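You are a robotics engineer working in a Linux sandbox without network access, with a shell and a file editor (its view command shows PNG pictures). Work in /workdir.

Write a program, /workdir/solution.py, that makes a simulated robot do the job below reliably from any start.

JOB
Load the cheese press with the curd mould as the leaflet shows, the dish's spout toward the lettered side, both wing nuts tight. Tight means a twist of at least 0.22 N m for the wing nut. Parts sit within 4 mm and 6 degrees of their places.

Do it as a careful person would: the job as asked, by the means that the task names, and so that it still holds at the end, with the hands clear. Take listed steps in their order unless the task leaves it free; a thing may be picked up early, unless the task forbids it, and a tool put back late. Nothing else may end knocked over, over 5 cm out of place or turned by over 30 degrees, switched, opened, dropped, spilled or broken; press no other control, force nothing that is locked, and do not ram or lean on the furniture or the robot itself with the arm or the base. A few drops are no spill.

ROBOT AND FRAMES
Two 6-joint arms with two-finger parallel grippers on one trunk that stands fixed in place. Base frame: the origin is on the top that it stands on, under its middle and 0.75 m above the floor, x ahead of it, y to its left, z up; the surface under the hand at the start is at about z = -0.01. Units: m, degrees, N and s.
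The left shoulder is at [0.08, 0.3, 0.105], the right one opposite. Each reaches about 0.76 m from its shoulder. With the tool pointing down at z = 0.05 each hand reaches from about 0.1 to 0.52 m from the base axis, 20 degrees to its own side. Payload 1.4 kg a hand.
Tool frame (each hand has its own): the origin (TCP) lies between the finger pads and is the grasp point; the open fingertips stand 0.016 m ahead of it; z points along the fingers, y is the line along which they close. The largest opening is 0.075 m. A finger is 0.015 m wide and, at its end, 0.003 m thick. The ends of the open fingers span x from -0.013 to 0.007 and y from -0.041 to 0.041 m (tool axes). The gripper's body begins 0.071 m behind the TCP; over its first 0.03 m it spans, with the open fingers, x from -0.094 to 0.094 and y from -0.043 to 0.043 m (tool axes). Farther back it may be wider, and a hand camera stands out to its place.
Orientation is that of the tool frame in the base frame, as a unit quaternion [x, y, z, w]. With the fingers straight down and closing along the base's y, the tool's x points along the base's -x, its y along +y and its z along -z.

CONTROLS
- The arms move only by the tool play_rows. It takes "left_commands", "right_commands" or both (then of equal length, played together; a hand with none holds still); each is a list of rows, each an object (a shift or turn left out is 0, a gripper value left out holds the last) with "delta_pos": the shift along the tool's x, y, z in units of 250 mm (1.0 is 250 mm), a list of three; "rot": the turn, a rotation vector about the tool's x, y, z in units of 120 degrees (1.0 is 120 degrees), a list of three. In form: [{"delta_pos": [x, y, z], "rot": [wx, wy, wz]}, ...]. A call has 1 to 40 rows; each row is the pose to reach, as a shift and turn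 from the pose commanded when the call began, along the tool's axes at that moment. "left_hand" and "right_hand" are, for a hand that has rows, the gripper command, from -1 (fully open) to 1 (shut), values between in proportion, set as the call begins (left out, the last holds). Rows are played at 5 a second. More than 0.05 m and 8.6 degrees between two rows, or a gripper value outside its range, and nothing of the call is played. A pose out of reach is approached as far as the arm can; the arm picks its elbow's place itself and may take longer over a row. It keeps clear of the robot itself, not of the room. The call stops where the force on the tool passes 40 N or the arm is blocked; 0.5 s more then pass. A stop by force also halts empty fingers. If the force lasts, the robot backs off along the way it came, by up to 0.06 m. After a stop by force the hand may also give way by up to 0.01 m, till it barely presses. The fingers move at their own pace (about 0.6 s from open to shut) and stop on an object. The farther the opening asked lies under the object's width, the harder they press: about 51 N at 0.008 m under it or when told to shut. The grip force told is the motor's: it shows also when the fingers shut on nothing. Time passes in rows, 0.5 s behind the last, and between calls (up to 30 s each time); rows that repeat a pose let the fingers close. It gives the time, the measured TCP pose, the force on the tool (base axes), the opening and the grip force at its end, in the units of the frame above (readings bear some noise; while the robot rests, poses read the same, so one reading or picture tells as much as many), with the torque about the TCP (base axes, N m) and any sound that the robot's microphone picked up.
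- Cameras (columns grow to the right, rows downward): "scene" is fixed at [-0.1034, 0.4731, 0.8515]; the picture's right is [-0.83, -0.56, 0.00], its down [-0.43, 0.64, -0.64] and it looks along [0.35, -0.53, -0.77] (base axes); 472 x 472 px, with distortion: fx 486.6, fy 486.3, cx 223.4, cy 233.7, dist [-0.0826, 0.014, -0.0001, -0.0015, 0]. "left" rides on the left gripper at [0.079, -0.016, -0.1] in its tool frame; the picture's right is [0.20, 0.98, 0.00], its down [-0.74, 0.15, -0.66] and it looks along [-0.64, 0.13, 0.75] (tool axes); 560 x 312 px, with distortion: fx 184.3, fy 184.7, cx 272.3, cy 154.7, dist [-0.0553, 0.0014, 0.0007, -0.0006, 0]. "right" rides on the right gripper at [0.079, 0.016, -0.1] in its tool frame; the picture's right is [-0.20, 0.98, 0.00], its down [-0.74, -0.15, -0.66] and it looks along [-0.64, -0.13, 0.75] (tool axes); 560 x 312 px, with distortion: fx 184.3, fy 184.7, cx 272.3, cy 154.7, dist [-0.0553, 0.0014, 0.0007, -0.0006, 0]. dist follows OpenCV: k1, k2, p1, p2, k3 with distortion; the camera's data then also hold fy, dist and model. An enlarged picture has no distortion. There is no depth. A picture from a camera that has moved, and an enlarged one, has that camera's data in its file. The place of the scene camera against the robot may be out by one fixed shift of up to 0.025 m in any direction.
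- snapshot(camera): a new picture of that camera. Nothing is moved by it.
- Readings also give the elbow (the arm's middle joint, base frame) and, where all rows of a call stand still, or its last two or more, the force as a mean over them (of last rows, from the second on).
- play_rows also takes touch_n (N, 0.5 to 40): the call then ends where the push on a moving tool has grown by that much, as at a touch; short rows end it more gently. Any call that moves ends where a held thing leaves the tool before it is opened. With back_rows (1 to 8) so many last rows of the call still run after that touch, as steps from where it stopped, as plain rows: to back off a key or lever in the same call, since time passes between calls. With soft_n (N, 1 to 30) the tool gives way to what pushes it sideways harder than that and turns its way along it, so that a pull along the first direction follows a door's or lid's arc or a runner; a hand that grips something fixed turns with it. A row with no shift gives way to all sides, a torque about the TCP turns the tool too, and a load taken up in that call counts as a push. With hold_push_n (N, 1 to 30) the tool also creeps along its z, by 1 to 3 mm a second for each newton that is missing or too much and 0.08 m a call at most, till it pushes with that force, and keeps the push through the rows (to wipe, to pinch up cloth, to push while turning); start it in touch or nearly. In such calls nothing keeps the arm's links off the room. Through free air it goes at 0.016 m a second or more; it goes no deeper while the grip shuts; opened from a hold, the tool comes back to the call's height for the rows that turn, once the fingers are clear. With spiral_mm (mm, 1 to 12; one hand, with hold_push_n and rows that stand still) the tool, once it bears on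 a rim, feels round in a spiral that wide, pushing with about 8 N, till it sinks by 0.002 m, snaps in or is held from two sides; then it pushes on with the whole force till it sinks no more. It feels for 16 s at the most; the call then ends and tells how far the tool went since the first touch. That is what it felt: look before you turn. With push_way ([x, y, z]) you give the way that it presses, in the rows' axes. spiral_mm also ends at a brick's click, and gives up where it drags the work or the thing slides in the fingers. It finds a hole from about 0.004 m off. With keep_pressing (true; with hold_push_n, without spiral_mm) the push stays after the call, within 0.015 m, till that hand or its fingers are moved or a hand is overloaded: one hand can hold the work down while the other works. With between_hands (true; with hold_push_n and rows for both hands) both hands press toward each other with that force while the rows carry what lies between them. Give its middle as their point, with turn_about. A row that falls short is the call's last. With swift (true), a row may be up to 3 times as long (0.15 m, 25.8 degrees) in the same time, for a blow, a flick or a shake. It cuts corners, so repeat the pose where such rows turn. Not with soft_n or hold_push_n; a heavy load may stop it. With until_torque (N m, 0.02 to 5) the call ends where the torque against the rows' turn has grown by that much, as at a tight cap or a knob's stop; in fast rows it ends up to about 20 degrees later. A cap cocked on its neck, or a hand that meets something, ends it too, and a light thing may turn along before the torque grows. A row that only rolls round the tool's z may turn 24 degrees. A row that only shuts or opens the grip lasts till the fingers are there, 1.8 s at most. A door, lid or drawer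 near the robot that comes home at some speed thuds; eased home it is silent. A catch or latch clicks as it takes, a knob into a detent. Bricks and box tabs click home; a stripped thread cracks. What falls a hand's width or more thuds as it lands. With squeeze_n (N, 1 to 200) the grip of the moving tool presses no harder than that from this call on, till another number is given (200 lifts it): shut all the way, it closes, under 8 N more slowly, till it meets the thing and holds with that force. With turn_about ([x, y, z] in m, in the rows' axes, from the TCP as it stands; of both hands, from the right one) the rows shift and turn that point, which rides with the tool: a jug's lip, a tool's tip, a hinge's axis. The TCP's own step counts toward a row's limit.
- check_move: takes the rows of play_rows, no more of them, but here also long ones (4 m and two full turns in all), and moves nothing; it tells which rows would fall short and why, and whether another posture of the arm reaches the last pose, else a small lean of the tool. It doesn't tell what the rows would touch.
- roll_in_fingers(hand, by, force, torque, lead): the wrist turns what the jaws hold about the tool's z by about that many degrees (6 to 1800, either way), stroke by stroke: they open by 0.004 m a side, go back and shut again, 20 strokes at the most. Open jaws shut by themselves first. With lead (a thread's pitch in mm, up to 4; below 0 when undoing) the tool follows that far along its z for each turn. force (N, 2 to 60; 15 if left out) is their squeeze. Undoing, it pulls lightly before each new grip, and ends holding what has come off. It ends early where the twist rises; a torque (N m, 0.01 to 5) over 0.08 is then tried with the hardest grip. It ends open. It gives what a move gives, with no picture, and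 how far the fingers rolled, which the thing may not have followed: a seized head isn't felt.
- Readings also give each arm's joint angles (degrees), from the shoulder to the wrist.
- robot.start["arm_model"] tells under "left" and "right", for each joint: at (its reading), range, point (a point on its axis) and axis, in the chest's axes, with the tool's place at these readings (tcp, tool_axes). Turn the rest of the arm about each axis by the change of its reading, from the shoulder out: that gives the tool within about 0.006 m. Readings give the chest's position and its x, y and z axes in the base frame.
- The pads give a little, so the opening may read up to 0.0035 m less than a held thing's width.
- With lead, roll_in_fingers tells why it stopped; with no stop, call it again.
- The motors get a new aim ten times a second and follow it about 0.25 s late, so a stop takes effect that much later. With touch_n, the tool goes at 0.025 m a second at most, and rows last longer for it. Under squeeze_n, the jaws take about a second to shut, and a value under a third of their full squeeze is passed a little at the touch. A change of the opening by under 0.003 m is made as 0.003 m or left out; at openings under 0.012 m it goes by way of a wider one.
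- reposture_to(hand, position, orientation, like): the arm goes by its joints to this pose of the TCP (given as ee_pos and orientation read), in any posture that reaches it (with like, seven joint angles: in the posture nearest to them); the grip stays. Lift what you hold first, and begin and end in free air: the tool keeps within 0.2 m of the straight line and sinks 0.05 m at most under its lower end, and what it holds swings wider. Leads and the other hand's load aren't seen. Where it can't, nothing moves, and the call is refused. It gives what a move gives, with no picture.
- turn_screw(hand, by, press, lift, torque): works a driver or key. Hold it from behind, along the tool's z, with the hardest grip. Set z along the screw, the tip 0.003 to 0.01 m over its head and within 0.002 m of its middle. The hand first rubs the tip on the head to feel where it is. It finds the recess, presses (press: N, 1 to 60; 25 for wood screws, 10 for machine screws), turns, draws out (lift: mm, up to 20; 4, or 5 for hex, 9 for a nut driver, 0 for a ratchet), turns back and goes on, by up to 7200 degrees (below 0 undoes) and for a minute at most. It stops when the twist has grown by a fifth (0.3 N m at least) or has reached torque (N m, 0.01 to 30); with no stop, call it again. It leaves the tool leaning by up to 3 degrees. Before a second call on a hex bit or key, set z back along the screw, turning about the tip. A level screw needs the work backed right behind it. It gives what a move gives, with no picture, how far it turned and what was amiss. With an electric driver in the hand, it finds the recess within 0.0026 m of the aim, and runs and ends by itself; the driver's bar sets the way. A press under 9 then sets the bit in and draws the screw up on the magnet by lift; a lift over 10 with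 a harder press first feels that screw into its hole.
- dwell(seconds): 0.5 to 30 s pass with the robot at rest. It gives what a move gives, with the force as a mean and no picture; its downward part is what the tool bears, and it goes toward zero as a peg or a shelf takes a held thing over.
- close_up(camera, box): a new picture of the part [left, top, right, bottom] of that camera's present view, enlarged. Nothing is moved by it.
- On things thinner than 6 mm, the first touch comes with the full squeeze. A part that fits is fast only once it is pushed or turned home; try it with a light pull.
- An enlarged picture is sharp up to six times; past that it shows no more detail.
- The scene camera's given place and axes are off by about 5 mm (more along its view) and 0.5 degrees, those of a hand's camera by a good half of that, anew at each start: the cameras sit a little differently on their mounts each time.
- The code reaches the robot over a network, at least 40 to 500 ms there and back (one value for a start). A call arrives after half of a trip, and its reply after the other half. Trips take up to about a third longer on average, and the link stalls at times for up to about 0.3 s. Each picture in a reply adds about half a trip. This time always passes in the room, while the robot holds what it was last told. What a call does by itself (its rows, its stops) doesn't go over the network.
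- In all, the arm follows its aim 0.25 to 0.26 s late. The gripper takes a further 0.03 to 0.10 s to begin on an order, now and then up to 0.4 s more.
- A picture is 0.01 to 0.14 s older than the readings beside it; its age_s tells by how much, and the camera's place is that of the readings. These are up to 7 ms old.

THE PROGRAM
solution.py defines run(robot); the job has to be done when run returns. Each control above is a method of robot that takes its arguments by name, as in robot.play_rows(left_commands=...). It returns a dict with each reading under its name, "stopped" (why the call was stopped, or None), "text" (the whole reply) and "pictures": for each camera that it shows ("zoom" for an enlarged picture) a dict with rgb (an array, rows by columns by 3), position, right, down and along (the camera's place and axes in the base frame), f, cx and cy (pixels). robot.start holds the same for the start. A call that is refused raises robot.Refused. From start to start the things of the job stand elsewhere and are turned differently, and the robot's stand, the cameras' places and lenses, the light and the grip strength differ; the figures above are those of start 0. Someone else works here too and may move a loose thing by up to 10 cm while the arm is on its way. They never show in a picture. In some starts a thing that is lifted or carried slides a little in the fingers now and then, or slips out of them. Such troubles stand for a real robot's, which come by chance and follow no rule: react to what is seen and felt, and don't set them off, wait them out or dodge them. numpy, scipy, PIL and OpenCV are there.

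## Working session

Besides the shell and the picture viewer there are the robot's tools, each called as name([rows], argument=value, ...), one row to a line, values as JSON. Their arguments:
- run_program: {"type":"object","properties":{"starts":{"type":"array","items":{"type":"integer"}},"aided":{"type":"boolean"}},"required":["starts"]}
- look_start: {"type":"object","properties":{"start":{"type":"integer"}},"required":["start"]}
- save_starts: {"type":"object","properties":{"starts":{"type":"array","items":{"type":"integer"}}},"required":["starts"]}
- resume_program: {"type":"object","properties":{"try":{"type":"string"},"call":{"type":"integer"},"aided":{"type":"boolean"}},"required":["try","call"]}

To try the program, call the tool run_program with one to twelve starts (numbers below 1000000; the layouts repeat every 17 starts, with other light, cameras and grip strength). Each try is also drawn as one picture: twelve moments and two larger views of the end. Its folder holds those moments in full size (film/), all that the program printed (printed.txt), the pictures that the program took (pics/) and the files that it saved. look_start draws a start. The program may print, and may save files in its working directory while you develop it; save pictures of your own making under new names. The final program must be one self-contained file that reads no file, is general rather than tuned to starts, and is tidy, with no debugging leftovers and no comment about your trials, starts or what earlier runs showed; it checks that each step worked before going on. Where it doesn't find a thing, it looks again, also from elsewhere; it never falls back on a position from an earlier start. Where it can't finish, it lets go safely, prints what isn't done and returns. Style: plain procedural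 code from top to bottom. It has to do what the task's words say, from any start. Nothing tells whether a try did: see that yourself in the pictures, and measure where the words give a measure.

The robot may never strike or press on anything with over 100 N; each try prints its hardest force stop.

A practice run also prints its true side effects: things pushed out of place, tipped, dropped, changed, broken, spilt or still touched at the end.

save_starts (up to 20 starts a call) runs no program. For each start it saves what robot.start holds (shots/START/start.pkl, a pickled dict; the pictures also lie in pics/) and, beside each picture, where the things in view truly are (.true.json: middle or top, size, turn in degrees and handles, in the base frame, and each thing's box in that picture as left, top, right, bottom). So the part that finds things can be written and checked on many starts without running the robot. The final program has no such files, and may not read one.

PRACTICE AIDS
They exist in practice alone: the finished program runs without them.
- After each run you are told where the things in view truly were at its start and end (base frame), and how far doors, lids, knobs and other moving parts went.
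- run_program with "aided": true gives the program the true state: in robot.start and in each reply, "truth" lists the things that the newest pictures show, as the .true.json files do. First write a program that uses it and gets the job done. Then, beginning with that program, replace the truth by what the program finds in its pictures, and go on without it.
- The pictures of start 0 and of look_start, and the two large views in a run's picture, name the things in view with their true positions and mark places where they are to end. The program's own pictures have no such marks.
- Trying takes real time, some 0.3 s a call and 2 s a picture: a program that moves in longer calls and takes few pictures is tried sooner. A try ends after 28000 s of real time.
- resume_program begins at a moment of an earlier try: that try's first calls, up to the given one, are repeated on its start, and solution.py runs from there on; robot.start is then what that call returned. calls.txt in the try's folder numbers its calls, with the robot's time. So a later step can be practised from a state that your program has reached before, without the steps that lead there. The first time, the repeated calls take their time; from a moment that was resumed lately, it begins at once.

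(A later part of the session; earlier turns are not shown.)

```bash
cd /workdir && cat src/g_looking.py src/h_finding.py src/i_choosing.py
```

```text
# ---------------------------------------------------------------- looking

CAMERAS = {}


def fingers(opening):
    """The two fingers' edges and bodies in the tool's frame."""
    edges, lumps = [], []
    for s in (1, -1):
        outer = [(0.007, s * (opening / 2 + y), z) for y, z in
                 ((0.0015, 0.014), (0.0042, -0.003), (0.0087, -0.02), (0.0165, -0.038), (0.0229, -0.054))]
        inner = [(x, s * (opening / 2 + y), z) for x, y, z in
                 ((-0.0035, -0.0006, 0.014), (-0.0202, -0.0004, -0.005), (-0.0379, 0.0008, -0.025))]
        for chain, out in ((outer, (0, s, 0)), (inner, (0, -s, 0))):
            edges += [line(p, q, out, light=1, pitch=0.002) for p, q in zip(chain, chain[1:])]
        edges.append(line((0.0045, s * opening / 2, 0.016), (0.0045, s * (opening / 2 + 0.0015), 0.016), (0, 0, 1), light=1))
        lumps.append(np.array([(x, s * (opening / 2 + y), z) for x, y, z in (
            (0.0075, -0.001, 0.0168), (0.0075, 0.003, 0.0168), (-0.0045, -0.001, 0.0168), (-0.0045, 0.003, 0.0168),
            (-0.07, -0.001, -0.058), (0.0075, 0.001, -0.06), (0.0075, 0.024, -0.06), (-0.07, 0.01, -0.058))]))
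    return shape(edges), shape([], lumps=lumps + [corners((-0.1, 0.007), (-0.065, 0.065), (-0.09, -0.058))])


def learn_cameras(start):
    """Keeps the lenses, and finds from the fingers in its picture how each hand camera sits on its mount."""
    for camera, picture in start['pictures'].items():
        CAMERAS[camera] = make_view(picture)
    for hand, arm in ARMS.items():
        view = dict(CAMERAS[hand], T=inv(links(hand, arm['q'])[1]) @ CAMERAS[hand]['T'])
        seen = refine([view], fingers(arm['opening'])[0], np.eye(4), spread_of(0.003, 0.003, 0.3, 0.3), 0.008)[0]
        arm['mount'] = inv(seen) @ view['T']


def screens(beams):
    """Round solids as things that hide what lies behind them."""
    return [(shape([], [(0, 0, 0, radius, 0, height)]), T) for T, a, _, radius, height in beams if a == 0]


def posed(camera, view=None):
    """The view (the camera's whole one if left out) with its place in the world and what covers it."""
    view = dict(view or CAMERAS[camera], camera=camera)
    if camera == 'scene':
        return dict(view, T=CAMERAS['scene']['T'], cover=screens(fixtures() + arm_beams('left') + arm_beams('right')))
    T = tool(camera)
    return dict(view, T=T @ ARMS[camera]['mount'], cover=[(fingers(ARMS[camera]['opening'])[1], T)])


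def snapshot(robot, camera):
    return posed(camera, make_view(note(robot.snapshot(camera=camera))['pictures'][camera]))


def close_up(robot, camera, points, pad=0.0):
    """An enlarged picture of the points and of what lies within pad of them."""
    view = posed(camera)
    size = np.array(view['lab'].shape[1::-1])
    uv = pixel(view, np.vstack([points + pad * k for k in np.vstack([np.eye(3), -np.eye(3)])]))
    low, high = np.clip(uv.min(0) - 3, 0, size), np.clip(uv.max(0) + 3, 0, size)
    half = size / 2 * np.clip(np.max((high - low) / size), 1 / 6, 1)
    middle = np.clip((low + high) / 2, half, size - half)
    box = [int(round(v)) for v in np.r_[middle - half, middle + half]]
    return posed(camera, make_view(note(robot.close_up(camera=camera, box=box))['pictures']['zoom']))


def hiders(*names):
    """The other things, as they may stand in front of these."""
    return [(SHAPES[kind_of(other)], pose_of(other)) for other in THINGS if other not in names]


def covered(cover, eye, points):
    return np.any([hidden(body, carry(inv(T), eye), carry(inv(T), points)) for body, T in cover], 0)


def past_hand(hand, view):
    """A hand camera's enlarged view with the fingers and what they hold blanked out, so that their edges don't mislead."""
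    view, load = posed(hand, view), ARMS[hand]['load']
    cover = view['cover'] + [(SHAPES[kind_of(name)], pose_of(name)) for name in [load] if name]
    h, w = view['lab'].shape[:2]
    cells = (np.dstack(np.meshgrid(np.arange(1.5, w, 4), np.arange(1.5, h, 4))) - view['centre']) / view['f']
    far = carry(view['T'], np.insert(cells.reshape(-1, 2), 2, 1, axis=1))
    blank = covered(cover, view['T'][:3, 3], far).reshape(cells.shape[:2]).astype(np.float32)
    return dict(view, open=cv2.resize(1 - cv2.dilate(blank, None), (w, h)))


def sway(hand, T):
    """How each of the robot's errors would displace a thing at T in the hand's pictures."""
    here = tool(hand)
    return np.stack([gap(T, here @ inv(tool(hand, errors=ERRORS['mean'] + step)) @ T) / 1e-3
                     for step in 1e-3 * np.eye(21)], 1)


def fullest(views, body, T, others=()):
    return max(views, key=lambda view: len(traced(view, body, T, others)[0]))


def best_fit(views, body, T, cov, others=(), turned=(0,), guesses=()):
    """The best fit of the body around T; it is searched for first if it may be far off."""
    span, seeds = 2.5 * np.sqrt(max(cov[0, 0], cov[1, 1])), [T, *guesses]
    if span > 0.005 or len(turned) > 1:
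        seeds += slide(fullest(views, body, T, others), body, T, span, turned, others, 2 + len(turned) // 10)
    fits = [refine(views, body, seed, cov, np.clip(span, 0.003, 0.008), others, T) for seed in seeds]
    return max(fits, key=lambda fit: fit[1])


def adopt(hand, T, fit, info, slack):
    """Shares the step from T to its fit between the robot's errors and the thing; gives the thing's pose."""
    H, P = sway(hand, T), ERRORS['cov']
    seen = inv(tool(hand)) @ fit
    weight = np.linalg.inv(H @ P @ H.T + slack)
    ERRORS['mean'] = ERRORS['mean'] + P @ H.T @ weight @ gap(T, fit)
    ERRORS['cov'] = P - P @ H.T @ (weight - weight @ np.linalg.solve(weight + info, weight)) @ H @ P
    return tool(hand) @ seen


def seeming(hand, T, slack):
    """How far from T a thing may seem to be, if it may truly be off by slack."""
    H = sway(hand, T)
    return H @ ERRORS['cov'] @ H.T + slack


def look_at(robot, camera, name, pad=0.008):
    return close_up(robot, camera, skin(kind_of(name), pose_of(name))[:, :3], pad)


def fit_press(views, cov):
    """Fits the press with the round parts in it, and then its own edges alone, which are known more exactly."""
    T, names = THINGS['press'], ['press'] + PLACED[:4]
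    loaded, others = joined([(SHAPES[name], inv(T) @ upright(THINGS[name])) for name in names]), hiders(*names)
    ends = [dict(loaded, edges=rod_end(y)) for y in RODS]
    guesses = [seed for end in ends for seed in slide(fullest(views[::-1], end, T, others), end, T, 0.01, others=others, keep=1)]
    turned = (-4, 0, 4) if cov[0, 0] + cov[1, 1] > 0.01 ** 2 else (0,)
    fit, share, info = best_fit(views, loaded, T, cov, others, turned, guesses)
    play = spread_of(0.0007, 0.0007, 0.2, 0.2)
    bare = dict(loaded, edges=SHAPES['press']['edges'])
    fit, _, more = refine(views, bare, fit, np.linalg.inv(np.linalg.inv(cov) + info) + play, 0.0015, others)
    return fit, share, more + info @ np.linalg.inv(np.eye(6) + play @ info)


def sight_press(robot, hand, views=()):
    """Corrects the arm's errors by a look at the press; False if it doesn't show."""
    T, slack = THINGS['press'], spread_of(0.0002, 0.0002, 0.1, 0.05)
    cov = seeming(hand, T, slack)
    views = [look_at(robot, hand, 'press', 2 * np.sqrt(cov[0, 0] + cov[1, 1])), *views]
    for _ in range(3):
        cov = seeming(hand, T, slack)
        fit, share, info = fit_press([past_hand(hand, view) for view in views], cov)
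        if share < 0.3:
            return False
        adopt(hand, T, fit, info, slack)
        if np.linalg.norm(gap(T, fit)[:3]) < 0.006:
            break
        loosen(hand, 0.5)
    return True


def vantage(hand, points, distances, avoid):
    """Joint readings, near the present ones but not near those in avoid, from which the hand's camera sees the points."""
    arm, middle = ARMS[hand], points.mean(0)
    aims = [shift(*(-arm['mount'][:3, 3] - d * unit(np.array([-0.42, 0, 1])))) for d in distances]
    T = shift(*middle) @ turns(2, np.arange(0, 360, 15.0))[:, None, None] @ DOWN \
        @ turns(1, np.arange(-10, 46, 10.0))[:, None] @ np.array(aims)
    q = angles(hand, T.reshape(-1, 4, 4))
    q = q[spare(hand, q) > 4]
    if not len(q):
        return None
    T, obstacles = tool(hand, q), solids(hand)
    room = np.minimum(arm_room(hand, q, obstacles), ball_room(T, finger_balls(WIDEST), obstacles))
    eyes = T @ arm['mount']
    slope = unit(eyes[:, :3, 3] - middle)[:, 2]
    cost = np.abs(q - arm['q']).max(1) / 150 + 3 * np.linalg.norm(eyes[:, :3, 3] - middle, axis=1) + 2 * (1 - slope)
    cost += 40 * np.maximum(0.045 - room, 0) + sum(2 * np.exp(-(np.abs(q - a).max(1) / 35) ** 2) for a in avoid)
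    for k in np.argsort(cost)[:12]:
        if room[k] > 0.025 and route(hand, q[k]) is not None:
            return q[k]
    return None


def go_look(robot, hand, points, distances=(0.2, 0.26, 0.32), avoid=()):
    """Takes the hand to where it sees the points; False if there is no such place."""
    park(robot, other_than(hand))
    q = vantage(hand, points, distances, avoid)
    if q is not None:
        travel(robot, hand, q)
    return q is not None


def resting_place(hand):
    """Joint readings with the arm swung aside, where it hides least of the table from the scene camera."""
    arm = ARMS[hand]
    table = corners(np.arange(0.05, 0.55, 0.025), np.arange(-0.65, 0.66, 0.025), [0.02])
    worth = np.exp(-((table[:, 0] - 0.3) / 0.25) ** 2 - (table[:, 1] / 0.6) ** 2)
    options = [leaned(hand, stand() @ shift(*arm['foot']) @ turn(z=swing * arm['side']) @ shift(reach, 0, 0.23) @ DOWN, room=6)
               for swing in (85, 100, 115, 130) for reach in (0.26, 0.3, 0.34)]
    return min(options, key=lambda q: worth @ covered(screens(arm_beams(hand, q)), CAMERAS['scene']['T'][:3, 3], table)
               + 0.01 * abs(q[0]))


# ---------------------------------------------------------------- finding things

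LAST_SEEN = {}
ROUND = ('mould', 'follower', 'block')
SURE = dict(dish=0.4, mould=0.5, follower=0.5, block=0.45, bar=0.68, nut=0.45)  # least share of edges found


def spout_shows(views, T):
    spout = dict(SHAPES['dish'], edges=np.vstack(SPOUT))
    return max(agreement(view, spout, T, hiders('dish')) for view in views) > 0.3


def fit_part(views, name, T, cov, anew=False, guesses=()):
    """Fits a part near T. A nut's wings and a dish's spout are searched for all round; with anew, a bar's ends along it."""
    kind, others = kind_of(name), hiders(name)
    body = SHAPES[kind]
    turned = dict(nut=range(0, 180, 15), bar=(-3, 0, 3)).get(kind, (0,)) if anew else (0,)
    fit = best_fit(views, body, T, cov, others, turned, [*guesses] + [T @ turn(z=a) for a in (12, -12) if kind == 'nut'])
    if kind == 'nut':
        telling, steps = np.vstack(wing_edges()), turns(2, np.arange(-90, 90, 4.0))
    elif kind == 'dish' and not spout_shows(views, fit[0]):
        telling, steps = np.vstack(SPOUT), turns(2, np.arange(0, 360, 1.5))
    elif kind == 'bar' and anew:
        telling, steps = body['edges'][np.abs(body['edges'][:, 3]) > 0.5], [shift(y=y) for y in np.arange(-0.1, 0.1, 0.0015)]
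    else:
        return fit
    step = max(steps, key=lambda step: agreement(views[0], dict(body, edges=telling), fit[0] @ step, others))
    other = refine(views, body, fit[0] @ step, cov, 0.003, others, T @ step)
    return other if (spout_shows(views, other[0]) if kind == 'dish' else other[1] > fit[1]) else fit


def convincing(views, name, T, share, ease_by=0.0):
    """Whether enough of the part's edges show, were found and have its colour."""
    kind = kind_of(name)
    view = fullest(views, SHAPES[kind], T, hiders(name))
    _, uv, normal, _ = traced(view, SHAPES[kind], T, hiders(name))
    if len(uv) < 0.15 * len(SHAPES[kind]['edges']) or share < SURE[kind] - ease_by:
        return False
    return likeness(kind, sample(view['lab'], (uv - 2 * normal)[None])).mean() > 0.35


def identify(robot, camera, name, T):
    """Looks closely at a place where the part seems to be; keeps its pose if it is there."""
    kind = kind_of(name)
    cov = spread_of(0.005, 0.003, 0.3, 0 if kind in ROUND else 90)
    if camera != 'scene':
        cov = seeming(camera, T, cov)
    view = close_up(robot, camera, skin(kind, T)[:, :3], 0.05 if kind == 'bar' else 0.03 if kind == 'dish' else 0.02)
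    fit, share, _ = fit_part([view], name, T, cov, anew=True)
    if convincing([view], name, fit, share):
        THINGS[name] = upright(fit, 0)


def seek(robot, camera):
    """Searches the camera's whole picture for the parts that aren't known."""
    view = snapshot(robot, camera)
    for name in missing():
        kind, tried = kind_of(name), 0
        for _, T in sightings(view, kind, 0, 14):
            middle = carry(T, [(0, 0, OUTLINES[kind][0])])
            if name in THINGS or tried == 3:
                break
            if distance(middle, solids(skip=['table']))[0] > 0.005 and not covered(hiders(name), view['T'][:3, 3], middle)[0]:
                identify(robot, camera, name, T)
                tried += 1


def find_press(robot):
    """Finds the press, which sets the table's height in the scene camera's frame, and the leaflet behind it."""
    view = snapshot(robot, 'scene')
    for _, T in sightings(view, 'press', 0, 4):
        close = close_up(robot, 'scene', skin('press', T)[:, :3], 0.02)
        fit, share, _ = best_fit([close], SHAPES['press'], T, spread_of(0.008, 0.014, 0.3, 3), turned=(-2, 0, 2))
        if share > 0.45:
            CAMERAS['scene']['T'] = shift(z=-fit[2, 3]) @ CAMERAS['scene']['T']
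            THINGS['press'] = upright(fit, 0)
            find_leaflet(posed('scene', view))
            return True
    return False


def find_leaflet(view):
    body, behind = SHAPES['leaflet'], shift(0.24) @ THINGS['press']
    fits = [refine([view], body, seed, spread_of(0.02, 0.004, 1, 4), 0.02)
            for seed in slide(view, body, behind, 0.2, range(-20, 21, 4), keep=6)]
    fit, share, _ = max(fits, key=lambda fit: fit[1], default=(None, 0, None))
    if share > 0.5:
        THINGS['leaflet'] = upright(fit, 0)


def bearings_taken(robot, hand):
    """Has the hand look at the press once from above, so that it knows its own errors roughly."""
    tried = []
    while not ARMS[hand]['sighted'] and len(tried) < 3:
        if not go_look(robot, hand, skin('press', THINGS['press'])[:, :3], (0.26, 0.32, 0.4, 0.5), tried):
            return
        tried.append(ARMS[hand]['q'])
        ARMS[hand]['sighted'] = sight_press(robot, hand)


def forget(name):
    LAST_SEEN[name] = pose_of(name)[:3, 3] * (1, 1, 0)
    del THINGS[name]


def missing():
    return [name for name in PARTS if name not in THINGS]


def find(robot):
    """Finds the parts that aren't known: by the scene camera, then by the hands' cameras from place after place."""
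    if missing():
        seek(robot, 'scene')
    close = HANDS[int(CAMERAS['scene']['T'][1, 3] < 0)]
    stops = [(hand, np.array([x, y * ARMS[hand]['side'], 0]))
             for x, y in ((0.2, 0.12), (0.3, 0.4), (0.45, 0.12), (0.1, 0.55), (0.06, 0.12), (0.4, 0.62))
             for hand in sorted(HANDS, key=lambda hand: hand != close)]
    near = [LAST_SEEN[name] for name in missing() if name in LAST_SEEN]
    for hand, spot in [(HANDS[int(spot[1] < 0)], spot) for spot in near] + stops:
        if not missing():
            return
        bearings_taken(robot, hand)
        there = go_look(robot, hand, spot[None], (0.27, 0.32))
        for camera in ('scene', hand):
            if there and missing():
                seek(robot, camera)
    if missing():
        raise Trouble(f'the {missing()[0]} is nowhere to be seen')


def survey(robot):
    """Lifts the arms out of the way and finds the press and all parts."""
    for hand, arm in ARMS.items():
        drive(robot, hand, [leaned(hand, shift(z=z) @ tool(hand)) for z in (0.03, 0.06, 0.09, 0.12)], 1.3)
    for hand, arm in ARMS.items():
        arm['rest'] = resting_place(hand)
        park(robot, hand)
    for hand in HANDS + (None,):
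        if find_press(robot):
            return find(robot)
        if hand:
            travel(robot, hand, ARMS[hand]['rest'] * (0.2, 1, 1, 1, 1, 1))
    raise Trouble('the press is nowhere to be seen')


# ---------------------------------------------------------------- choosing a grip

TIP = 0.016
# What a part goes on, how high above that one's foot, and how far it slides down into or over it.
SEAT = dict(dish=('press', 0.0285, 0.0055), mould=('dish', 0.0025, 0.005), follower=('mould', 0.054, 0.026),
            block=('follower', 0.008, 0.020), bar=('press', 0.143, 0.027), nut=('press', ROD_TOP, 0.0))
ANY_TURN = np.arange(0, 360, 10.0)
ALIKE = dict(dish=[0.0], mould=ANY_TURN, follower=ANY_TURN, block=ANY_TURN, bar=[0.0, 180.0], nut=[0.0, 180.0])
# Where the fingertips take a part (they close along y), how far open they come, and how poor a choice that is.
TAKEN = dict(
    dish=[(turn(z=a) @ shift(0.0571, 0, 0.009) @ turn(z=flip) @ shift(-0.005), 0.016, 0)
          for a in range(35, 330, 10) for flip in (90, -90)],
    mould=[(shift(0.0412, 0, 0.062) @ turn(z=flip) @ shift(-0.005), 0.02, 0) for flip in (90, -90)],
    follower=[(shift(z=0.0115), 0.038, 0)],
    block=[(shift(z=0.028), 0.07, 0)],
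    bar=[(shift(0, y, 0.004) @ turn(z=90), 0.06, (y / 0.04) ** 2) for y in (-0.03, -0.015, 0, 0.015, 0.03)],
    nut=[(shift(z=0.004) @ turn(z=a), 0.036 + abs(a) / 2000, (a / 15) ** 2) for a in (-12, 0, 12)]
    + [(shift(z=0.007) @ turn(z=90), 0.06, 3.0)])


def leaning(degrees):
    """The tool over its fingertips, leaning about the closing line where the pads bear."""
    return shift(z=0.005) @ DOWN @ turns(1, degrees) @ shift(z=0.005 - TIP)


def grips(kind):
    """The tool's poses in the part's frame, leaning about the closing line; their openings; their poorness."""
    found = [(place @ leaning(lean), opening, poor + (lean / 25) ** 2)
             for place, opening, poor in TAKEN[kind] for lean in range(-30, 36, 5)]
    return [np.array(column) for column in zip(*found)]


def seat_of(name):
    """Where the part is to end. The lettered side of the press is its -x side."""
    kind = kind_of(name)
    support, height, _ = SEAT[kind]
    T = (upright(THINGS[support]) if support in PLACED + ['press'] else seat_of(support)) @ shift(z=height)
    if kind == 'nut':
        return T @ shift(y=RODS[PARTS.index(name) - 5])
    return T @ turn(z=180) if kind == 'dish' else T


def strain(hand, name, tools, opening, rise, skip=()):
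    """How awkward each of the tool poses is for holding the part, there and up to rise above."""
    arm = ARMS[hand]
    q = angles(hand, np.array([shift(z=z) @ tools for z in (0, rise / 2, rise)]))
    over = np.maximum(q[..., 3] - arm['range'][1, 3] + 3, 0)
    loose = spare(hand, q - over[..., None] * np.eye(6)[3]).min(0)
    tipped = over.max(0) / (6 if name == 'bar' and skip else 1.5)
    able = (loose > 1.5) & (tipped < 3)
    q = q[:, able]
    room = np.minimum(arm_room(hand, q, solids(skip=[name])),
                      ball_room(tool(hand, q), finger_balls(opening), solids(skip=[name, 'table', *skip])) + 0.006)
    result = np.full(loose.shape, np.inf)
    result[able] = 4 * np.exp(-loose[able] / 4) + tipped[able] ** 2 + 12 * np.exp(-room.min(0, initial=1) / 0.007) \
        + (np.linalg.norm(tools[able][:, :2, 3] - arm['foot'], axis=1) / 0.55) ** 4 \
        + sum(4 * np.exp(-(np.abs(q[0] - bad).max(1) / 12) ** 2) for bad in arm['shunned'])
    return result


def over_swing(found, half):
    """From the strains at ANY_TURN (rows), the worst in a swing by half to either side of each."""
    return np.max([np.roll(found, k, 0) for k in range(-half // 10, half // 10 + 1)], 0)


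def strains(hand, name, T, turned, seated=False):
    """The strain for each of the part's turns at T (rows) and each grip (columns)."""
    kind = kind_of(name)
    G, openings, _ = grips(kind)
    rise, skip = (SEAT[kind][2] + 0.006, ['mould']) if seated else (0.03, [])
    found = strain(hand, name, T @ turns(2, turned)[:, None] @ G, openings.max(), rise, skip)
    return over_swing(found, 40) if kind == 'nut' and seated else found


def best_grip(name, goal, turned, seated, hands=HANDS):
    """The least strain to take the part and set it at goal, and the hand, its tool's pose in the part and its opening."""
    kind, found = kind_of(name), []
    G, openings, poor = grips(kind)
    for hand in hands:
        taking = strains(hand, name, THINGS[name], ALIKE[kind])
        total = taking + strains(hand, name, goal, turned, seated).min(0) + poor
        m, n = np.unravel_index(np.argmin(total), total.shape)
        found.append((total[m, n], hand, turn(z=ALIKE[kind][m]) @ G[n], openings[n]))
    return min(found, key=lambda choice: choice[0])


def end_turns(name):
    return ANY_TURN if kind_of(name) == 'nut' else ALIKE[kind_of(name)]


def stopover(name):
    """A free place on the table where the part can be set down and taken anew for its seat, and the strain of that."""
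    kind, best = kind_of(name), (np.inf, None)
    poor, turned = grips(kind)[2], np.arange(0, 360, 15.0) if kind not in ROUND else ANY_TURN
    first = [strains(hand, name, THINGS[name], ALIKE[kind]).min(0) + poor for hand in HANDS]
    last = [strains(hand, name, seat_of(name), end_turns(name), True).min(0) + poor for hand in HANDS]
    spots = corners(np.arange(0.15, 0.46, 0.06), np.arange(-0.54, 0.55, 0.06), [0])
    obstacles = solids(skip=[name, 'table'])
    spots = spots[distance(spots + 0.01 * UP, obstacles + [(THINGS['press'], 0.11, 0.03, 0, 0.03)]) > 0.05]
    way = np.linalg.norm(spots - THINGS[name][:3, 3], axis=1) + np.linalg.norm(spots - THINGS['press'][:3, 3], axis=1)
    for spot in spots[np.argsort(way)[:30]]:
        poses = shift(*spot) @ turns(2, turned)
        there = [strains(hand, name, shift(*spot), turned) for hand in HANDS]
        legs = [np.min([(strained + end).min(1) for strained, end in zip(there, ends)], 0) for ends in (first, last)]
        if kind != 'dish':
            legs = [np.minimum(leg, np.roll(leg, len(turned) // 2)) if kind not in ROUND else np.full_like(leg, leg.min()) for leg in legs]
        total = legs[0] + legs[1] + 12 * np.exp(-ball_room(poses, skin(kind, np.eye(4)), obstacles) / 0.01)
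        if total.min() < best[0]:
            best = total.min(), poses[np.argmin(total)]
    return best
```

```bash
cd /workdir && cat src/j_handling.py src/k_screwing.py src/z_run.py
```

```text
# ---------------------------------------------------------------- taking

def observe(hand, name, slack, views, anew=False):
    """Fits a resting thing in the hand's pictures, which corrects its pose and the arm's errors; False if it doesn't show."""
    T, views = THINGS[name], [past_hand(hand, view) for view in views]
    fit, share, info = fit_part(views, name, T, seeming(hand, T, slack), anew)
    if not convincing(views, name, fit, share, 0.1):
        return False
    turned = gap(T, fit)[5]
    THINGS[name] = adopt(hand, nudged(T, np.r_[np.zeros(5), turned * (abs(turned) > 10)]), fit, info, slack)
    return True


def spot(robot, hand, name):
    """Looks at a loose part where it was last seen and around there; False if it isn't there."""
    T, on_table = THINGS[name], THINGS[name][2, 3] < 0.01
    THINGS[name] = upright(T, 0) if on_table else T
    for across, yaw in ((0.002, 4), (0.012, 90)):
        slack = spread_of(across, *((0.0004, 0.2) if on_table else (0.001, 1)), 0 if kind_of(name) in ROUND else yaw)
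        view = look_at(robot, hand, name, 0.004 + 2 * np.sqrt(np.trace(seeming(hand, T, slack)[:2, :2])))
        if observe(hand, name, slack, [view], anew=yaw > 10):
            return True
    return False


def gripping(hand):
    return ARMS[hand]['opening'] > 0.002


def check_hold(robot, hand, views=()):
    """Fits the held part in the hand's pictures, as it may have shifted between the pads; False if that fails."""
    arm, here = ARMS[hand], tool(hand)
    name, T = arm['load'], here @ arm['hold']
    pads = here @ shift(z=0.008)
    J = np.kron(np.eye(2), here[:3, :3])
    J[:3, 3:] = np.radians(np.cross(here[:3, :3].T, T[:3, 3] - pads[:3, 3]).T)
    for doubt in (1, 2.5, 5) if gripping(hand) else ():
        cov = J @ np.diag((doubt * np.array([0.002, 0.0005, 0.002, 1.5, 3, 1.5])) ** 2) @ J.T
        guesses = [pads @ shift(z=0.002 * doubt * out) @ turn(y=2.5 * doubt * tip) @ inv(pads) @ T
                   for out, tip in ((0, 1), (0, -1), (1, 0), (1, 1), (1, -1))]
        seen = [posed(hand, view) for view in views] if views and doubt == 1 else [look_at(robot, hand, name, 0.006 * doubt)]
        fit, share, _ = fit_part(seen, name, T, cov, guesses=guesses)
        if convincing(seen, name, fit, share, 0.1):
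            arm['hold'] = inv(here) @ fit
            return True
    return False


def take(robot, name, hand, G, opening):
    """Takes the part with the tool at G in its frame and lifts it; False if it has moved or didn't come along."""
    arm, was, top = ARMS[hand], THINGS[name], height_of(name)

    def above(tips):
        return shift(z=tips - carry(G, (0, 0, TIP))[2]) @ upright(THINGS[name]) @ G

    jaws(robot, hand, opening)
    travel(robot, hand, leaned(hand, above(max(0.11 - was[2, 3], top + 0.03)), room=4))
    arm['halt'] = None
    for tips in (top + 0.016, top + 0.006):
        if not spot(robot, hand, name):
            forget(name)
            return False
        moved = gap(was, THINGS[name])
        if np.linalg.norm(moved[:2]) > 0.015 or abs(moved[5]) > 10:
            return False
        settle(robot, hand, above(tips), 0.003, tries=2)
    glide(robot, hand, upright(THINGS[name]) @ G, 0.25, free=False)
    if arm['halt'] or settle(robot, hand, upright(THINGS[name]) @ G, 0.0012, tries=3) > 0.004:
        arm['shunned'].append(arm['q'])
        glide(robot, hand, above(top + 0.02))
        return False
    jaws(robot, hand, 0)
    offset = inv(tool(hand)) @ THINGS[name]
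    arm.update(load=name, hold=shift(y=inv(G)[1, 3] - offset[1, 3]) @ offset, release=opening, light=arm['sag'].copy())
    loosen(hand, 0.3)
    glide(robot, hand, shift(z=0.04) @ tool(hand), 0.3)
    if not check_hold(robot, hand):
        glide(robot, hand, was @ inv(offset), 0.3, free=False)
        let_go(robot, hand)
    return arm['load'] is not None


def let_go(robot, hand):
    """Opens the jaws and draws them up out of the part."""
    arm = ARMS[hand]
    name = arm['load']
    THINGS[name] = pose_of(name)
    jaws(robot, hand, arm['release'])
    arm.update(load=None, sag=arm['light'])
    loosen(hand, 0.3)
    rise = THINGS[name][2, 3] + height_of(name) + 0.018 - carry(tool(hand), (0, 0, TIP))[2]
    glide(robot, hand, shift(z=rise) @ tool(hand), 0.3)


def fetch(robot, name, goal, turned, seated):
    """Takes the part with the hand and grip that suit the goal best; False if that failed."""
    for _ in HANDS:
        bearings_taken(robot, best_grip(name, goal, turned, seated)[1])
    strained, hand, G, opening = best_grip(name, goal, turned, seated)
    if strained > 40:
        raise Trouble(f'the {name} is out of reach')
    return take(robot, name, hand, G, opening)


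def holder(name):
    return next(hand for hand, arm in ARMS.items() if arm['load'] == name)


# ---------------------------------------------------------------- placing

def best_turn(hand, goal, turned, rise, skip=()):
    """The goal, turned in the way that suits the present hold best."""
    arm, goals = ARMS[hand], goal @ turns(2, turned)
    return turned[np.argmin(strain(hand, arm['load'], goals @ inv(arm['hold']), arm['release'], rise, skip))]


def marks_of(hand):
    """The points of the held part's foot that have to meet their places, in the tool's frame."""
    arm = ARMS[hand]
    return carry(arm['hold'], [(0, y, 0) for y in (RODS if arm['load'] == 'bar' else [0])])


def holding_at(hand, T):
    """The tool's pose that has the held part at T, tipped as far as the wrist needs."""
    return tool(hand, leaned(hand, T @ inv(ARMS[hand]['hold']), T[:3, 3]))


def set_down(robot, hand, goal):
    """Lowers the held part to the table at goal."""
    name = ARMS[hand]['load']
    goal = goal @ turn(z=best_turn(hand, goal, ALIKE[kind_of(name)], 0.03))
    travel(robot, hand, angles(hand, holding_at(hand, shift(z=0.07) @ goal)))
    check_hold(robot, hand)
    settle(robot, hand, holding_at(hand, shift(z=0.012) @ goal), 0.004, marks_of(hand), 1)
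    if not gripping(hand):
        raise Trouble(f'the {name} has slipped out')
    glide(robot, hand, holding_at(hand, shift(z=-0.004) @ goal), 0.1, free=False)
    let_go(robot, hand)
    THINGS[name] = upright(THINGS[name], 0)


def rods_for(name):
    return RODS if name == 'bar' else [y for y, nut in zip(RODS, PARTS[5:]) if nut == name]


def in_sight(hand, T, points):
    """The share of the points that the hand's camera would see past the held part with the tool at T."""
    arm = ARMS[hand]
    view = dict(CAMERAS[hand], T=T @ arm['mount'])
    cover = [(fingers(arm['opening'])[1], T), (SHAPES[kind_of(arm['load'])], T @ arm['hold'])]
    return np.mean(in_picture(view, pixel(view, points), 10) & ~covered(cover, view['T'][:3, 3], points))


def lookout(hand, over):
    """Joint readings that hold the part at over, or beside it if it would hide the knob or rods that it goes on."""
    name = ARMS[hand]['load']
    rings = [ring(0.008, ROD_TOP, y=y) for y in rods_for(name)] + [ring(0.014, 0.113)] * (name == 'block')
    if not rings:
        return angles(hand, holding_at(hand, over))
    points = carry(THINGS['press'], np.vstack(rings)[:, :3])
    steps = corners(np.arange(-5, 6) * 0.014, np.arange(-3, 4) * 0.02, [0])
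    q = np.array([angles(hand, holding_at(hand, over @ shift(*step))) for step in steps])
    able = (spare(hand, q) > 2) & (arm_room(hand, q, solids(skip=[name])) > 0.015)
    seen = np.array([in_sight(hand, T, points) for T in tool(hand, q)])
    return q[np.argmax(able * (1 + seen) - 3 * np.linalg.norm(steps, axis=1))]


def sight_seat(robot, hand):
    """Looks at the held part, the press and what the part goes on."""
    name = ARMS[hand]['load']
    support = SEAT[kind_of(name)][0]
    views = [look_at(robot, hand, thing, 0.006) for thing in (name, support) if thing != 'press']
    for y in rods_for(name):
        rod = carry(THINGS['press'], rod_end(y)[:, :3])
        if in_sight(hand, tool(hand), rod) > 0.1:
            views.append(close_up(robot, hand, rod, 0.012))
    if not check_hold(robot, hand, views):
        raise Trouble(f'the {name} has slipped')
    sight_press(robot, hand, views)
    if support != 'press':
        observe(hand, support, spread_of(0.0007, 0.0004, 0.3, 0), views)


def lifted(hand, seat):
    """How high the held part's foot still is above its seat."""
    return carry(tool(hand), marks_of(hand))[:, 2].max() - seat[2, 3]


def lower(robot, hand, seat, height):
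    """Eases the held part toward so high above its seat, and gives how high it then is."""
    ease(robot, hand, angles(hand, holding_at(hand, shift(z=height) @ seat)), free=False)
    return lifted(hand, seat)


def stir(robot, hand, seat, radius):
    """Rubs the held part lightly round its seat's mouth in a spiral, out one way and in the other, so that it drops in."""
    name = ARMS[hand]['load']
    T = upright(seat, pose_of(name)[2, 3] - 0.004)
    out = np.linspace(0.001, radius, int(radius / 0.00017))
    size, a = np.r_[out, out[::-1], 0], np.r_[out, out[::-1] + 0.0006, 0] * 2 * np.pi / 0.0012
    swing = np.degrees(size / ROD_Y) * 0.7 * np.sin(0.62 * a) * (name == 'bar')
    path = [angles(hand, holding_at(hand, nudged(T, np.r_[r * np.cos(b), r * np.sin(b), 0, 0, 0, w])))
            for r, b, w in zip(size, a, swing)]
    drive(robot, hand, path, free=False)


def line_up(robot, hand, turned, hover):
    """Brings the held part to hover just over its seat's mouth, turned by so much; gives the seat as last seen."""
    name = ARMS[hand]['load']
    depth = SEAT[kind_of(name)][2]

    def over(height):
        return shift(z=depth + height) @ seat_of(name) @ turn(z=turned)

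    travel(robot, hand, lookout(hand, over(0.03)))
    sight_seat(robot, hand)
    if name in ('block', 'bar'):
        glide(robot, hand, tool(hand, lookout(hand, over(0.022))))
        sight_seat(robot, hand)
        glide(robot, hand, holding_at(hand, over(0.022)))
    settle(robot, hand, holding_at(hand, over(0.013)), 0.002, marks_of(hand), 2)
    for look in range(5):
        sight_seat(robot, hand)
        T = holding_at(hand, over(hover))
        miss = carry(tool(hand), marks_of(hand)) - carry(T, marks_of(hand))
        if np.linalg.norm(miss * (1, 1, 0.3), axis=1).max() < 0.0008 + 0.0002 * look:
            break
        if settle(robot, hand, T, 0.0008, marks_of(hand), 3) > 0.006:
            raise Trouble(f'the {name} cannot be brought over its place')
    return over(-depth)


def sink(robot, hand, seat, depth):
    """Lowers the held part into its seat's mouth, rubbing it about if it catches; False if it stays out."""
    lower(robot, hand, seat, depth - 0.007)
    for radius in (0.003, 0.005, None):
        if depth > 0.01 and depth - 0.009 < lifted(hand, seat) < depth:
            lower(robot, hand, seat, depth - 0.013)
        if lifted(hand, seat) < depth - (0.009 if depth > 0.01 else 0.003):
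            return True
        if radius:
            stir(robot, hand, seat, radius)
    return False


def place(robot, name):
    """Sets the held part on its seat."""
    hand, depth = holder(name), SEAT[name][2]
    for _ in range(4):
        seat = line_up(robot, hand, best_turn(hand, seat_of(name), end_turns(name), depth + 0.006, ['mould']), 0.003)
        if sink(robot, hand, seat, depth):
            home = shift(*np.clip(THINGS['press'][:2, 3] - seat[:2, 3], -0.0008, 0.0008)) @ seat
            if depth > 0.01:
                glide(robot, hand, holding_at(hand, shift(z=0.004) @ home), 0.15, free=False)
                lower(robot, hand, home, -0.002)
            if lifted(hand, home) < 0.012:
                return let_go(robot, hand)
        glide(robot, hand, holding_at(hand, shift(z=depth + 0.03) @ seat), 0.2)
    raise Trouble(f'the {name} does not go into its place')


def shows_seated(robot, hand, name):
    """Whether the hand's camera shows the part in its place."""
    seat = seat_of(name)
    seat = seat @ turn(z=min(ALIKE[name], key=lambda a: abs(wrap(yaw_of(inv(seat) @ THINGS[name]) - a))))
    views = [look_at(robot, hand, name)]
    sight_press(robot, hand, views)
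    for guess in (upright(THINGS[name], seat[2, 3]), seat, THINGS[name]):
        THINGS[name] = guess
        if observe(hand, name, spread_of(0.002, 0.001, 0.8, 0 if name in ROUND else 2), views):
            off = gap(seat, THINGS[name])
            return (np.linalg.norm(THINGS[name][:2, 3] - THINGS['press'][:2, 3]) < 0.003 and off[2] < 0.0025
                    and np.linalg.norm(off[3:5]) < (1.5 if name == 'dish' else 2.5) and (name in ROUND or abs(off[5]) < 3)
                    and (name != 'dish' or spout_shows([posed(hand, views[0])], THINGS[name])))
    return False


def seated(robot, name):
    """Whether the part shows in its place, from where the hand at work is or else from elsewhere."""
    hand = min(HANDS, key=lambda hand: (ARMS[hand]['parked'], np.linalg.norm(ARMS[hand]['foot'] - THINGS['press'][:2, 3])))
    tried = [ARMS[hand]['q']]
    while not shows_seated(robot, hand, name):
        if len(tried) == 3 or not go_look(robot, hand, skin(name, seat_of(name))[:, :3], avoid=tried):
            return False
        tried.append(ARMS[hand]['q'])
    return True


def in_the_way(name):
    """A loose part that stands where this one has to go, or None."""
    body = skin(kind_of(name), seat_of(name))[:, :3]
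    for other in PARTS:
        if other in THINGS and other not in PLACED + [name]:
            if distance(body, [(THINGS[other] @ frame, *sizes) for frame, *sizes in BULK[kind_of(other)]]).min() < 0.006:
                return other
    return None


def get(robot, name):
    """Takes the part in a grip that suits its seat, or first moves it or what is in its way; False if it isn't held yet."""
    moved = in_the_way(name) or name
    direct = best_grip(name, seat_of(name), end_turns(name), True)[0] if moved == name else np.inf
    strained, place_aside = stopover(moved) if direct > 5.5 else (np.inf, None)
    if strained + 2.5 >= direct:
        return fetch(robot, name, seat_of(name), end_turns(name), True)
    if fetch(robot, moved, place_aside, ALIKE[kind_of(moved)], False):
        set_down(robot, holder(moved), place_aside)
    return False


def empty_hands(robot):
    """After a mishap: sets down what a hand still holds, and forgets the place of what it has lost."""
    for hand, arm in ARMS.items():
        name = arm['load']
        if name and gripping(hand):
            arm['shunned'].append(arm['q'])
            set_down(robot, hand, THINGS[name] if THINGS[name][2, 3] < 0.01 else stopover(name)[1])
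        elif name:
            forget(name)
            arm.update(load=None, sag=arm['light'])
            park(robot, hand)


def bring(robot, name, put, check):
    """Takes the part and has put() set it in its place, over again until check() finds it there."""
    why = Trouble(f'the {name} does not sit right')
    for _ in range(12):
        try:
            empty_hands(robot)
            find(robot)
            if np.linalg.norm(gap(seat_of(name), THINGS[name])[:3]) < 0.015 and check(robot, name):
                return PLACED.append(name)
            if name in THINGS and get(robot, name):
                put(robot, name)
        except Trouble as trouble:
            why = trouble
    raise why


# ---------------------------------------------------------------- the wing nuts

PITCH = 0.00125
BITE = 0.0016  # how far a nut drops over its rod's end before the thread takes
RUN_DOWN = 360 * (ROD_TOP - BITE - SEAT['bar'][1] - height_of('bar')) / PITCH  # degrees from there to the level bar
CLEAR_OF_WINGS = 0.06
ASKEW = 32  # degrees by which the wings may stand off the jaws' faces while these grip the hub
TIGHT = 0.55  # N m as read: twice the twist asked for, and the wrist's friction


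def start_thread(robot, name):
    """Sets the held nut on its rod and turns it till a pull doesn't take it off."""
    hand = holder(name)
    arm = ARMS[hand]
    for radius in (0.002, 0.004, 0.005, 0.006):
        found = strain(hand, name, seat_of(name) @ turns(2, ANY_TURN) @ inv(arm['hold']), arm['release'], 0.004)
        _, half, middle = min((worst - half / 10, half, middle) for half in (30, 40, 50)
                              for worst, middle in zip(over_swing(found, half), ANY_TURN))
        seat = line_up(robot, hand, middle + half, 0.005)
        lower(robot, hand, seat, -0.005)
        stir(robot, hand, seat, radius)
        pressed = upright(seat, pose_of(name)[2, 3] - 0.005)
        swing = [pressed @ turn(z=-angle) for angle in range(0, 2 * half + 1, 5)]
        drive(robot, hand, [angles(hand, holding_at(hand, T)) for T in swing], free=False)
        down = lifted(hand, swing[-1])
        if lower(robot, hand, swing[-1], down + 0.011) < down + 0.004:
            lower(robot, hand, upright(pose_of(name)), 0)
            return let_go(robot, hand)
        glide(robot, hand, holding_at(hand, shift(z=0.03) @ swing[-1]))
    raise Trouble(f'the {name} does not take on its thread')


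def on_rod(robot, hand, name, press_too=False):
    """Finds how the nut sits on its rod; False if it doesn't show there."""
    views = [look_at(robot, hand, name, 0.012)]
    if press_too:
        sight_press(robot, hand, views)
    for slack, anew in ((spread_of(0.0002, 0.0005, 0.3, 90), False), (spread_of(0.0005, 0.002, 0.3, 90), True)):
        height = np.clip(THINGS[name][2, 3], ROD_TOP - 0.015, ROD_TOP)
        THINGS[name] = shift(*seat_of(name)[:2, 3], height) @ turn(z=yaw_of(THINGS[name]))
        if observe(hand, name, slack, views, anew):
            return True
    return not press_too and on_rod(robot, hand, name, True)


def best_stroke(name):
    """The hand that turns the nut most easily, its tool's lean, and the middle and half width of its strokes."""
    leans, choices = np.arange(-35, 36, 5.0), []
    tools = shift(*seat_of(name)[:2, 3], THINGS[name][2, 3] + 0.006) @ turns(2, ANY_TURN)[:, None] @ leaning(leans)
    for hand in HANDS:
        found = strain(hand, name, tools, CLEAR_OF_WINGS, 0.003, ['bar', 'press']) + (leans / 25) ** 2
        for half in (40, 50, 60):
            total = over_swing(found, half) - half / 5
            m, n = np.unravel_index(np.argmin(total), total.shape)
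            choices.append((total[m, n], hand, leans[n], ANY_TURN[m], half))
    return min(choices)[1:]


def over_nut(name, stroke, angle, rise=0.0):
    """Joint readings with the jaws at the nut's hub or so high above, at that angle of the stroke."""
    hand, lean, middle, _ = stroke
    foot = THINGS[name][:3, 3]
    return leaned(hand, shift(*foot + (0.006 + rise) * UP) @ turn(z=middle + angle) @ leaning(lean), foot, 2.0)


def reach_nut(robot, name):
    """Takes the better hand over the nut and gives its stroke; None, and the nut forgotten, if it isn't on its rod."""
    bearings_taken(robot, best_stroke(name)[0])
    stroke = best_stroke(name)
    hand = stroke[0]
    jaws(robot, hand, CLEAR_OF_WINGS)
    for angle in (0, 30, -30):
        travel(robot, hand, over_nut(name, stroke, angle, 0.035))
        if on_rod(robot, hand, name, True):
            return stroke
    forget(name)
    return None


def twist(hand):
    return NOW[hand + '_wrist_torque'][2]


def screw_down(robot, name, most):
    """Turns the nut by its hub, stroke by stroke, till it is tight or has gone so many degrees.

    Gives whether it is tight and how far it went. Once it is snug, it is turned in short steps.
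    """
    stroke = reach_nut(robot, name)
    if stroke is None:
        raise Trouble(f'the {name} is not on its rod')
    hand, lean, middle, half = stroke

    def swung():
        return wrap(yaw_of(tool(hand) @ inv(leaning(lean))) - middle)

    def wings():
        return yaw_of(THINGS[name]) - middle

    def swing(to, rise=0.0):
        return [over_nut(name, stroke, angle, rise) for angle in np.linspace(swung(), to, int(abs(to - swung()) / 7.2) + 2)[1:]]

    turned, tight, snug, rise = 0.0, False, False, 0.03
    for _ in range(int(most / 50) + 5):
        were = wings()
        trailing = (were - half + ASKEW) % 180
        first = half if trailing < 195 - 2 * half else half + trailing - 180
        drive(robot, hand, swing(first, rise), 1.45, wait=3, **jaws_at(hand, CLEAR_OF_WINGS))
        if rise:
            glide(robot, hand, tool(hand, over_nut(name, stroke, first)), 0.25)
        seen, rise = on_rod(robot, hand, name), 0.0
        slip = wrap(2 * (wings() - were)) / 2
        turned -= slip
        if not seen or turned > most - 10:
            break
        if abs(slip) > 15:
            continue
        settle(robot, hand, tool(hand, over_nut(name, stroke, first)), 0.0025, tries=2)
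        before, last = swung(), max(-half, first - most + turned)
        if snug:
            jaws(robot, hand, 0)
        else:
            drive(robot, hand, swing(last, -0.001), 1.45, free=False, wait=5, until_torque=0.35, **jaws_at(hand, 0))
        for angle in np.arange(swung() - 4, last - 2, -4.0) if swung() > last + 8 else ():
            drive(robot, hand, [over_nut(name, stroke, angle, -0.001)], free=False)
            tight = twist(hand) > TIGHT
            log('## step %.1f %.1f'%(before-angle,before-swung()),W(hand))
            if tight or not gripping(hand):
                break
        snug = twist(hand) > 0.25
        turned += before - swung()
        log('## stroke %.0f..%.0f d%.0f slip %.0f -> %.0f'%(before,swung(),wrap(2*(wings()-before))/2,slip,turned),W(hand))
        THINGS[name] = THINGS[name] @ shift(z=PITCH * (swung() - before) / 360) @ turn(z=swung() - before)
        if tight or turned > most - 10:
            break
    jaws(robot, hand, CLEAR_OF_WINGS)
    glide(robot, hand, shift(z=0.04) @ tool(hand))
    return tight, turned


def pair_nuts():
    """Gives each nut the rod that it is more easily brought to."""
    one, other = PARTS[5:]
    totals = []
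    for _ in range(2):
        totals.append(sum(min(best_grip(name, seat_of(name), ANY_TURN, True)[0], 9) for name in (one, other)))
        THINGS[one], THINGS[other] = THINGS[other], THINGS[one]
    if totals[1] < totals[0]:
        THINGS[one], THINGS[other] = THINGS[other], THINGS[one]


def run_down(robot, name):
    """Turns the nut down to where the level bar's top is."""
    left = RUN_DOWN - 150
    for _ in range(4):
        tight, turned = screw_down(robot, name, left)
        left -= turned
        if left < (700 if tight else 30):
            return
    raise Trouble(f'the {name} does not run down its thread')


def tighten(robot):
    """Tightens the nuts by turns till both are tight and neither goes much farther."""
    firm = 0
    for name in PARTS[:4:-1] * 4:
        tight, turned = screw_down(robot, name, 720)
        firm = (firm + 1 if turned < 45 else 1) * tight
        if firm == 3:
            return
    raise Trouble('the nuts do not get tight')


# ---------------------------------------------------------------- the job

def run(robot):
    wake(robot)
    survey(robot)
```

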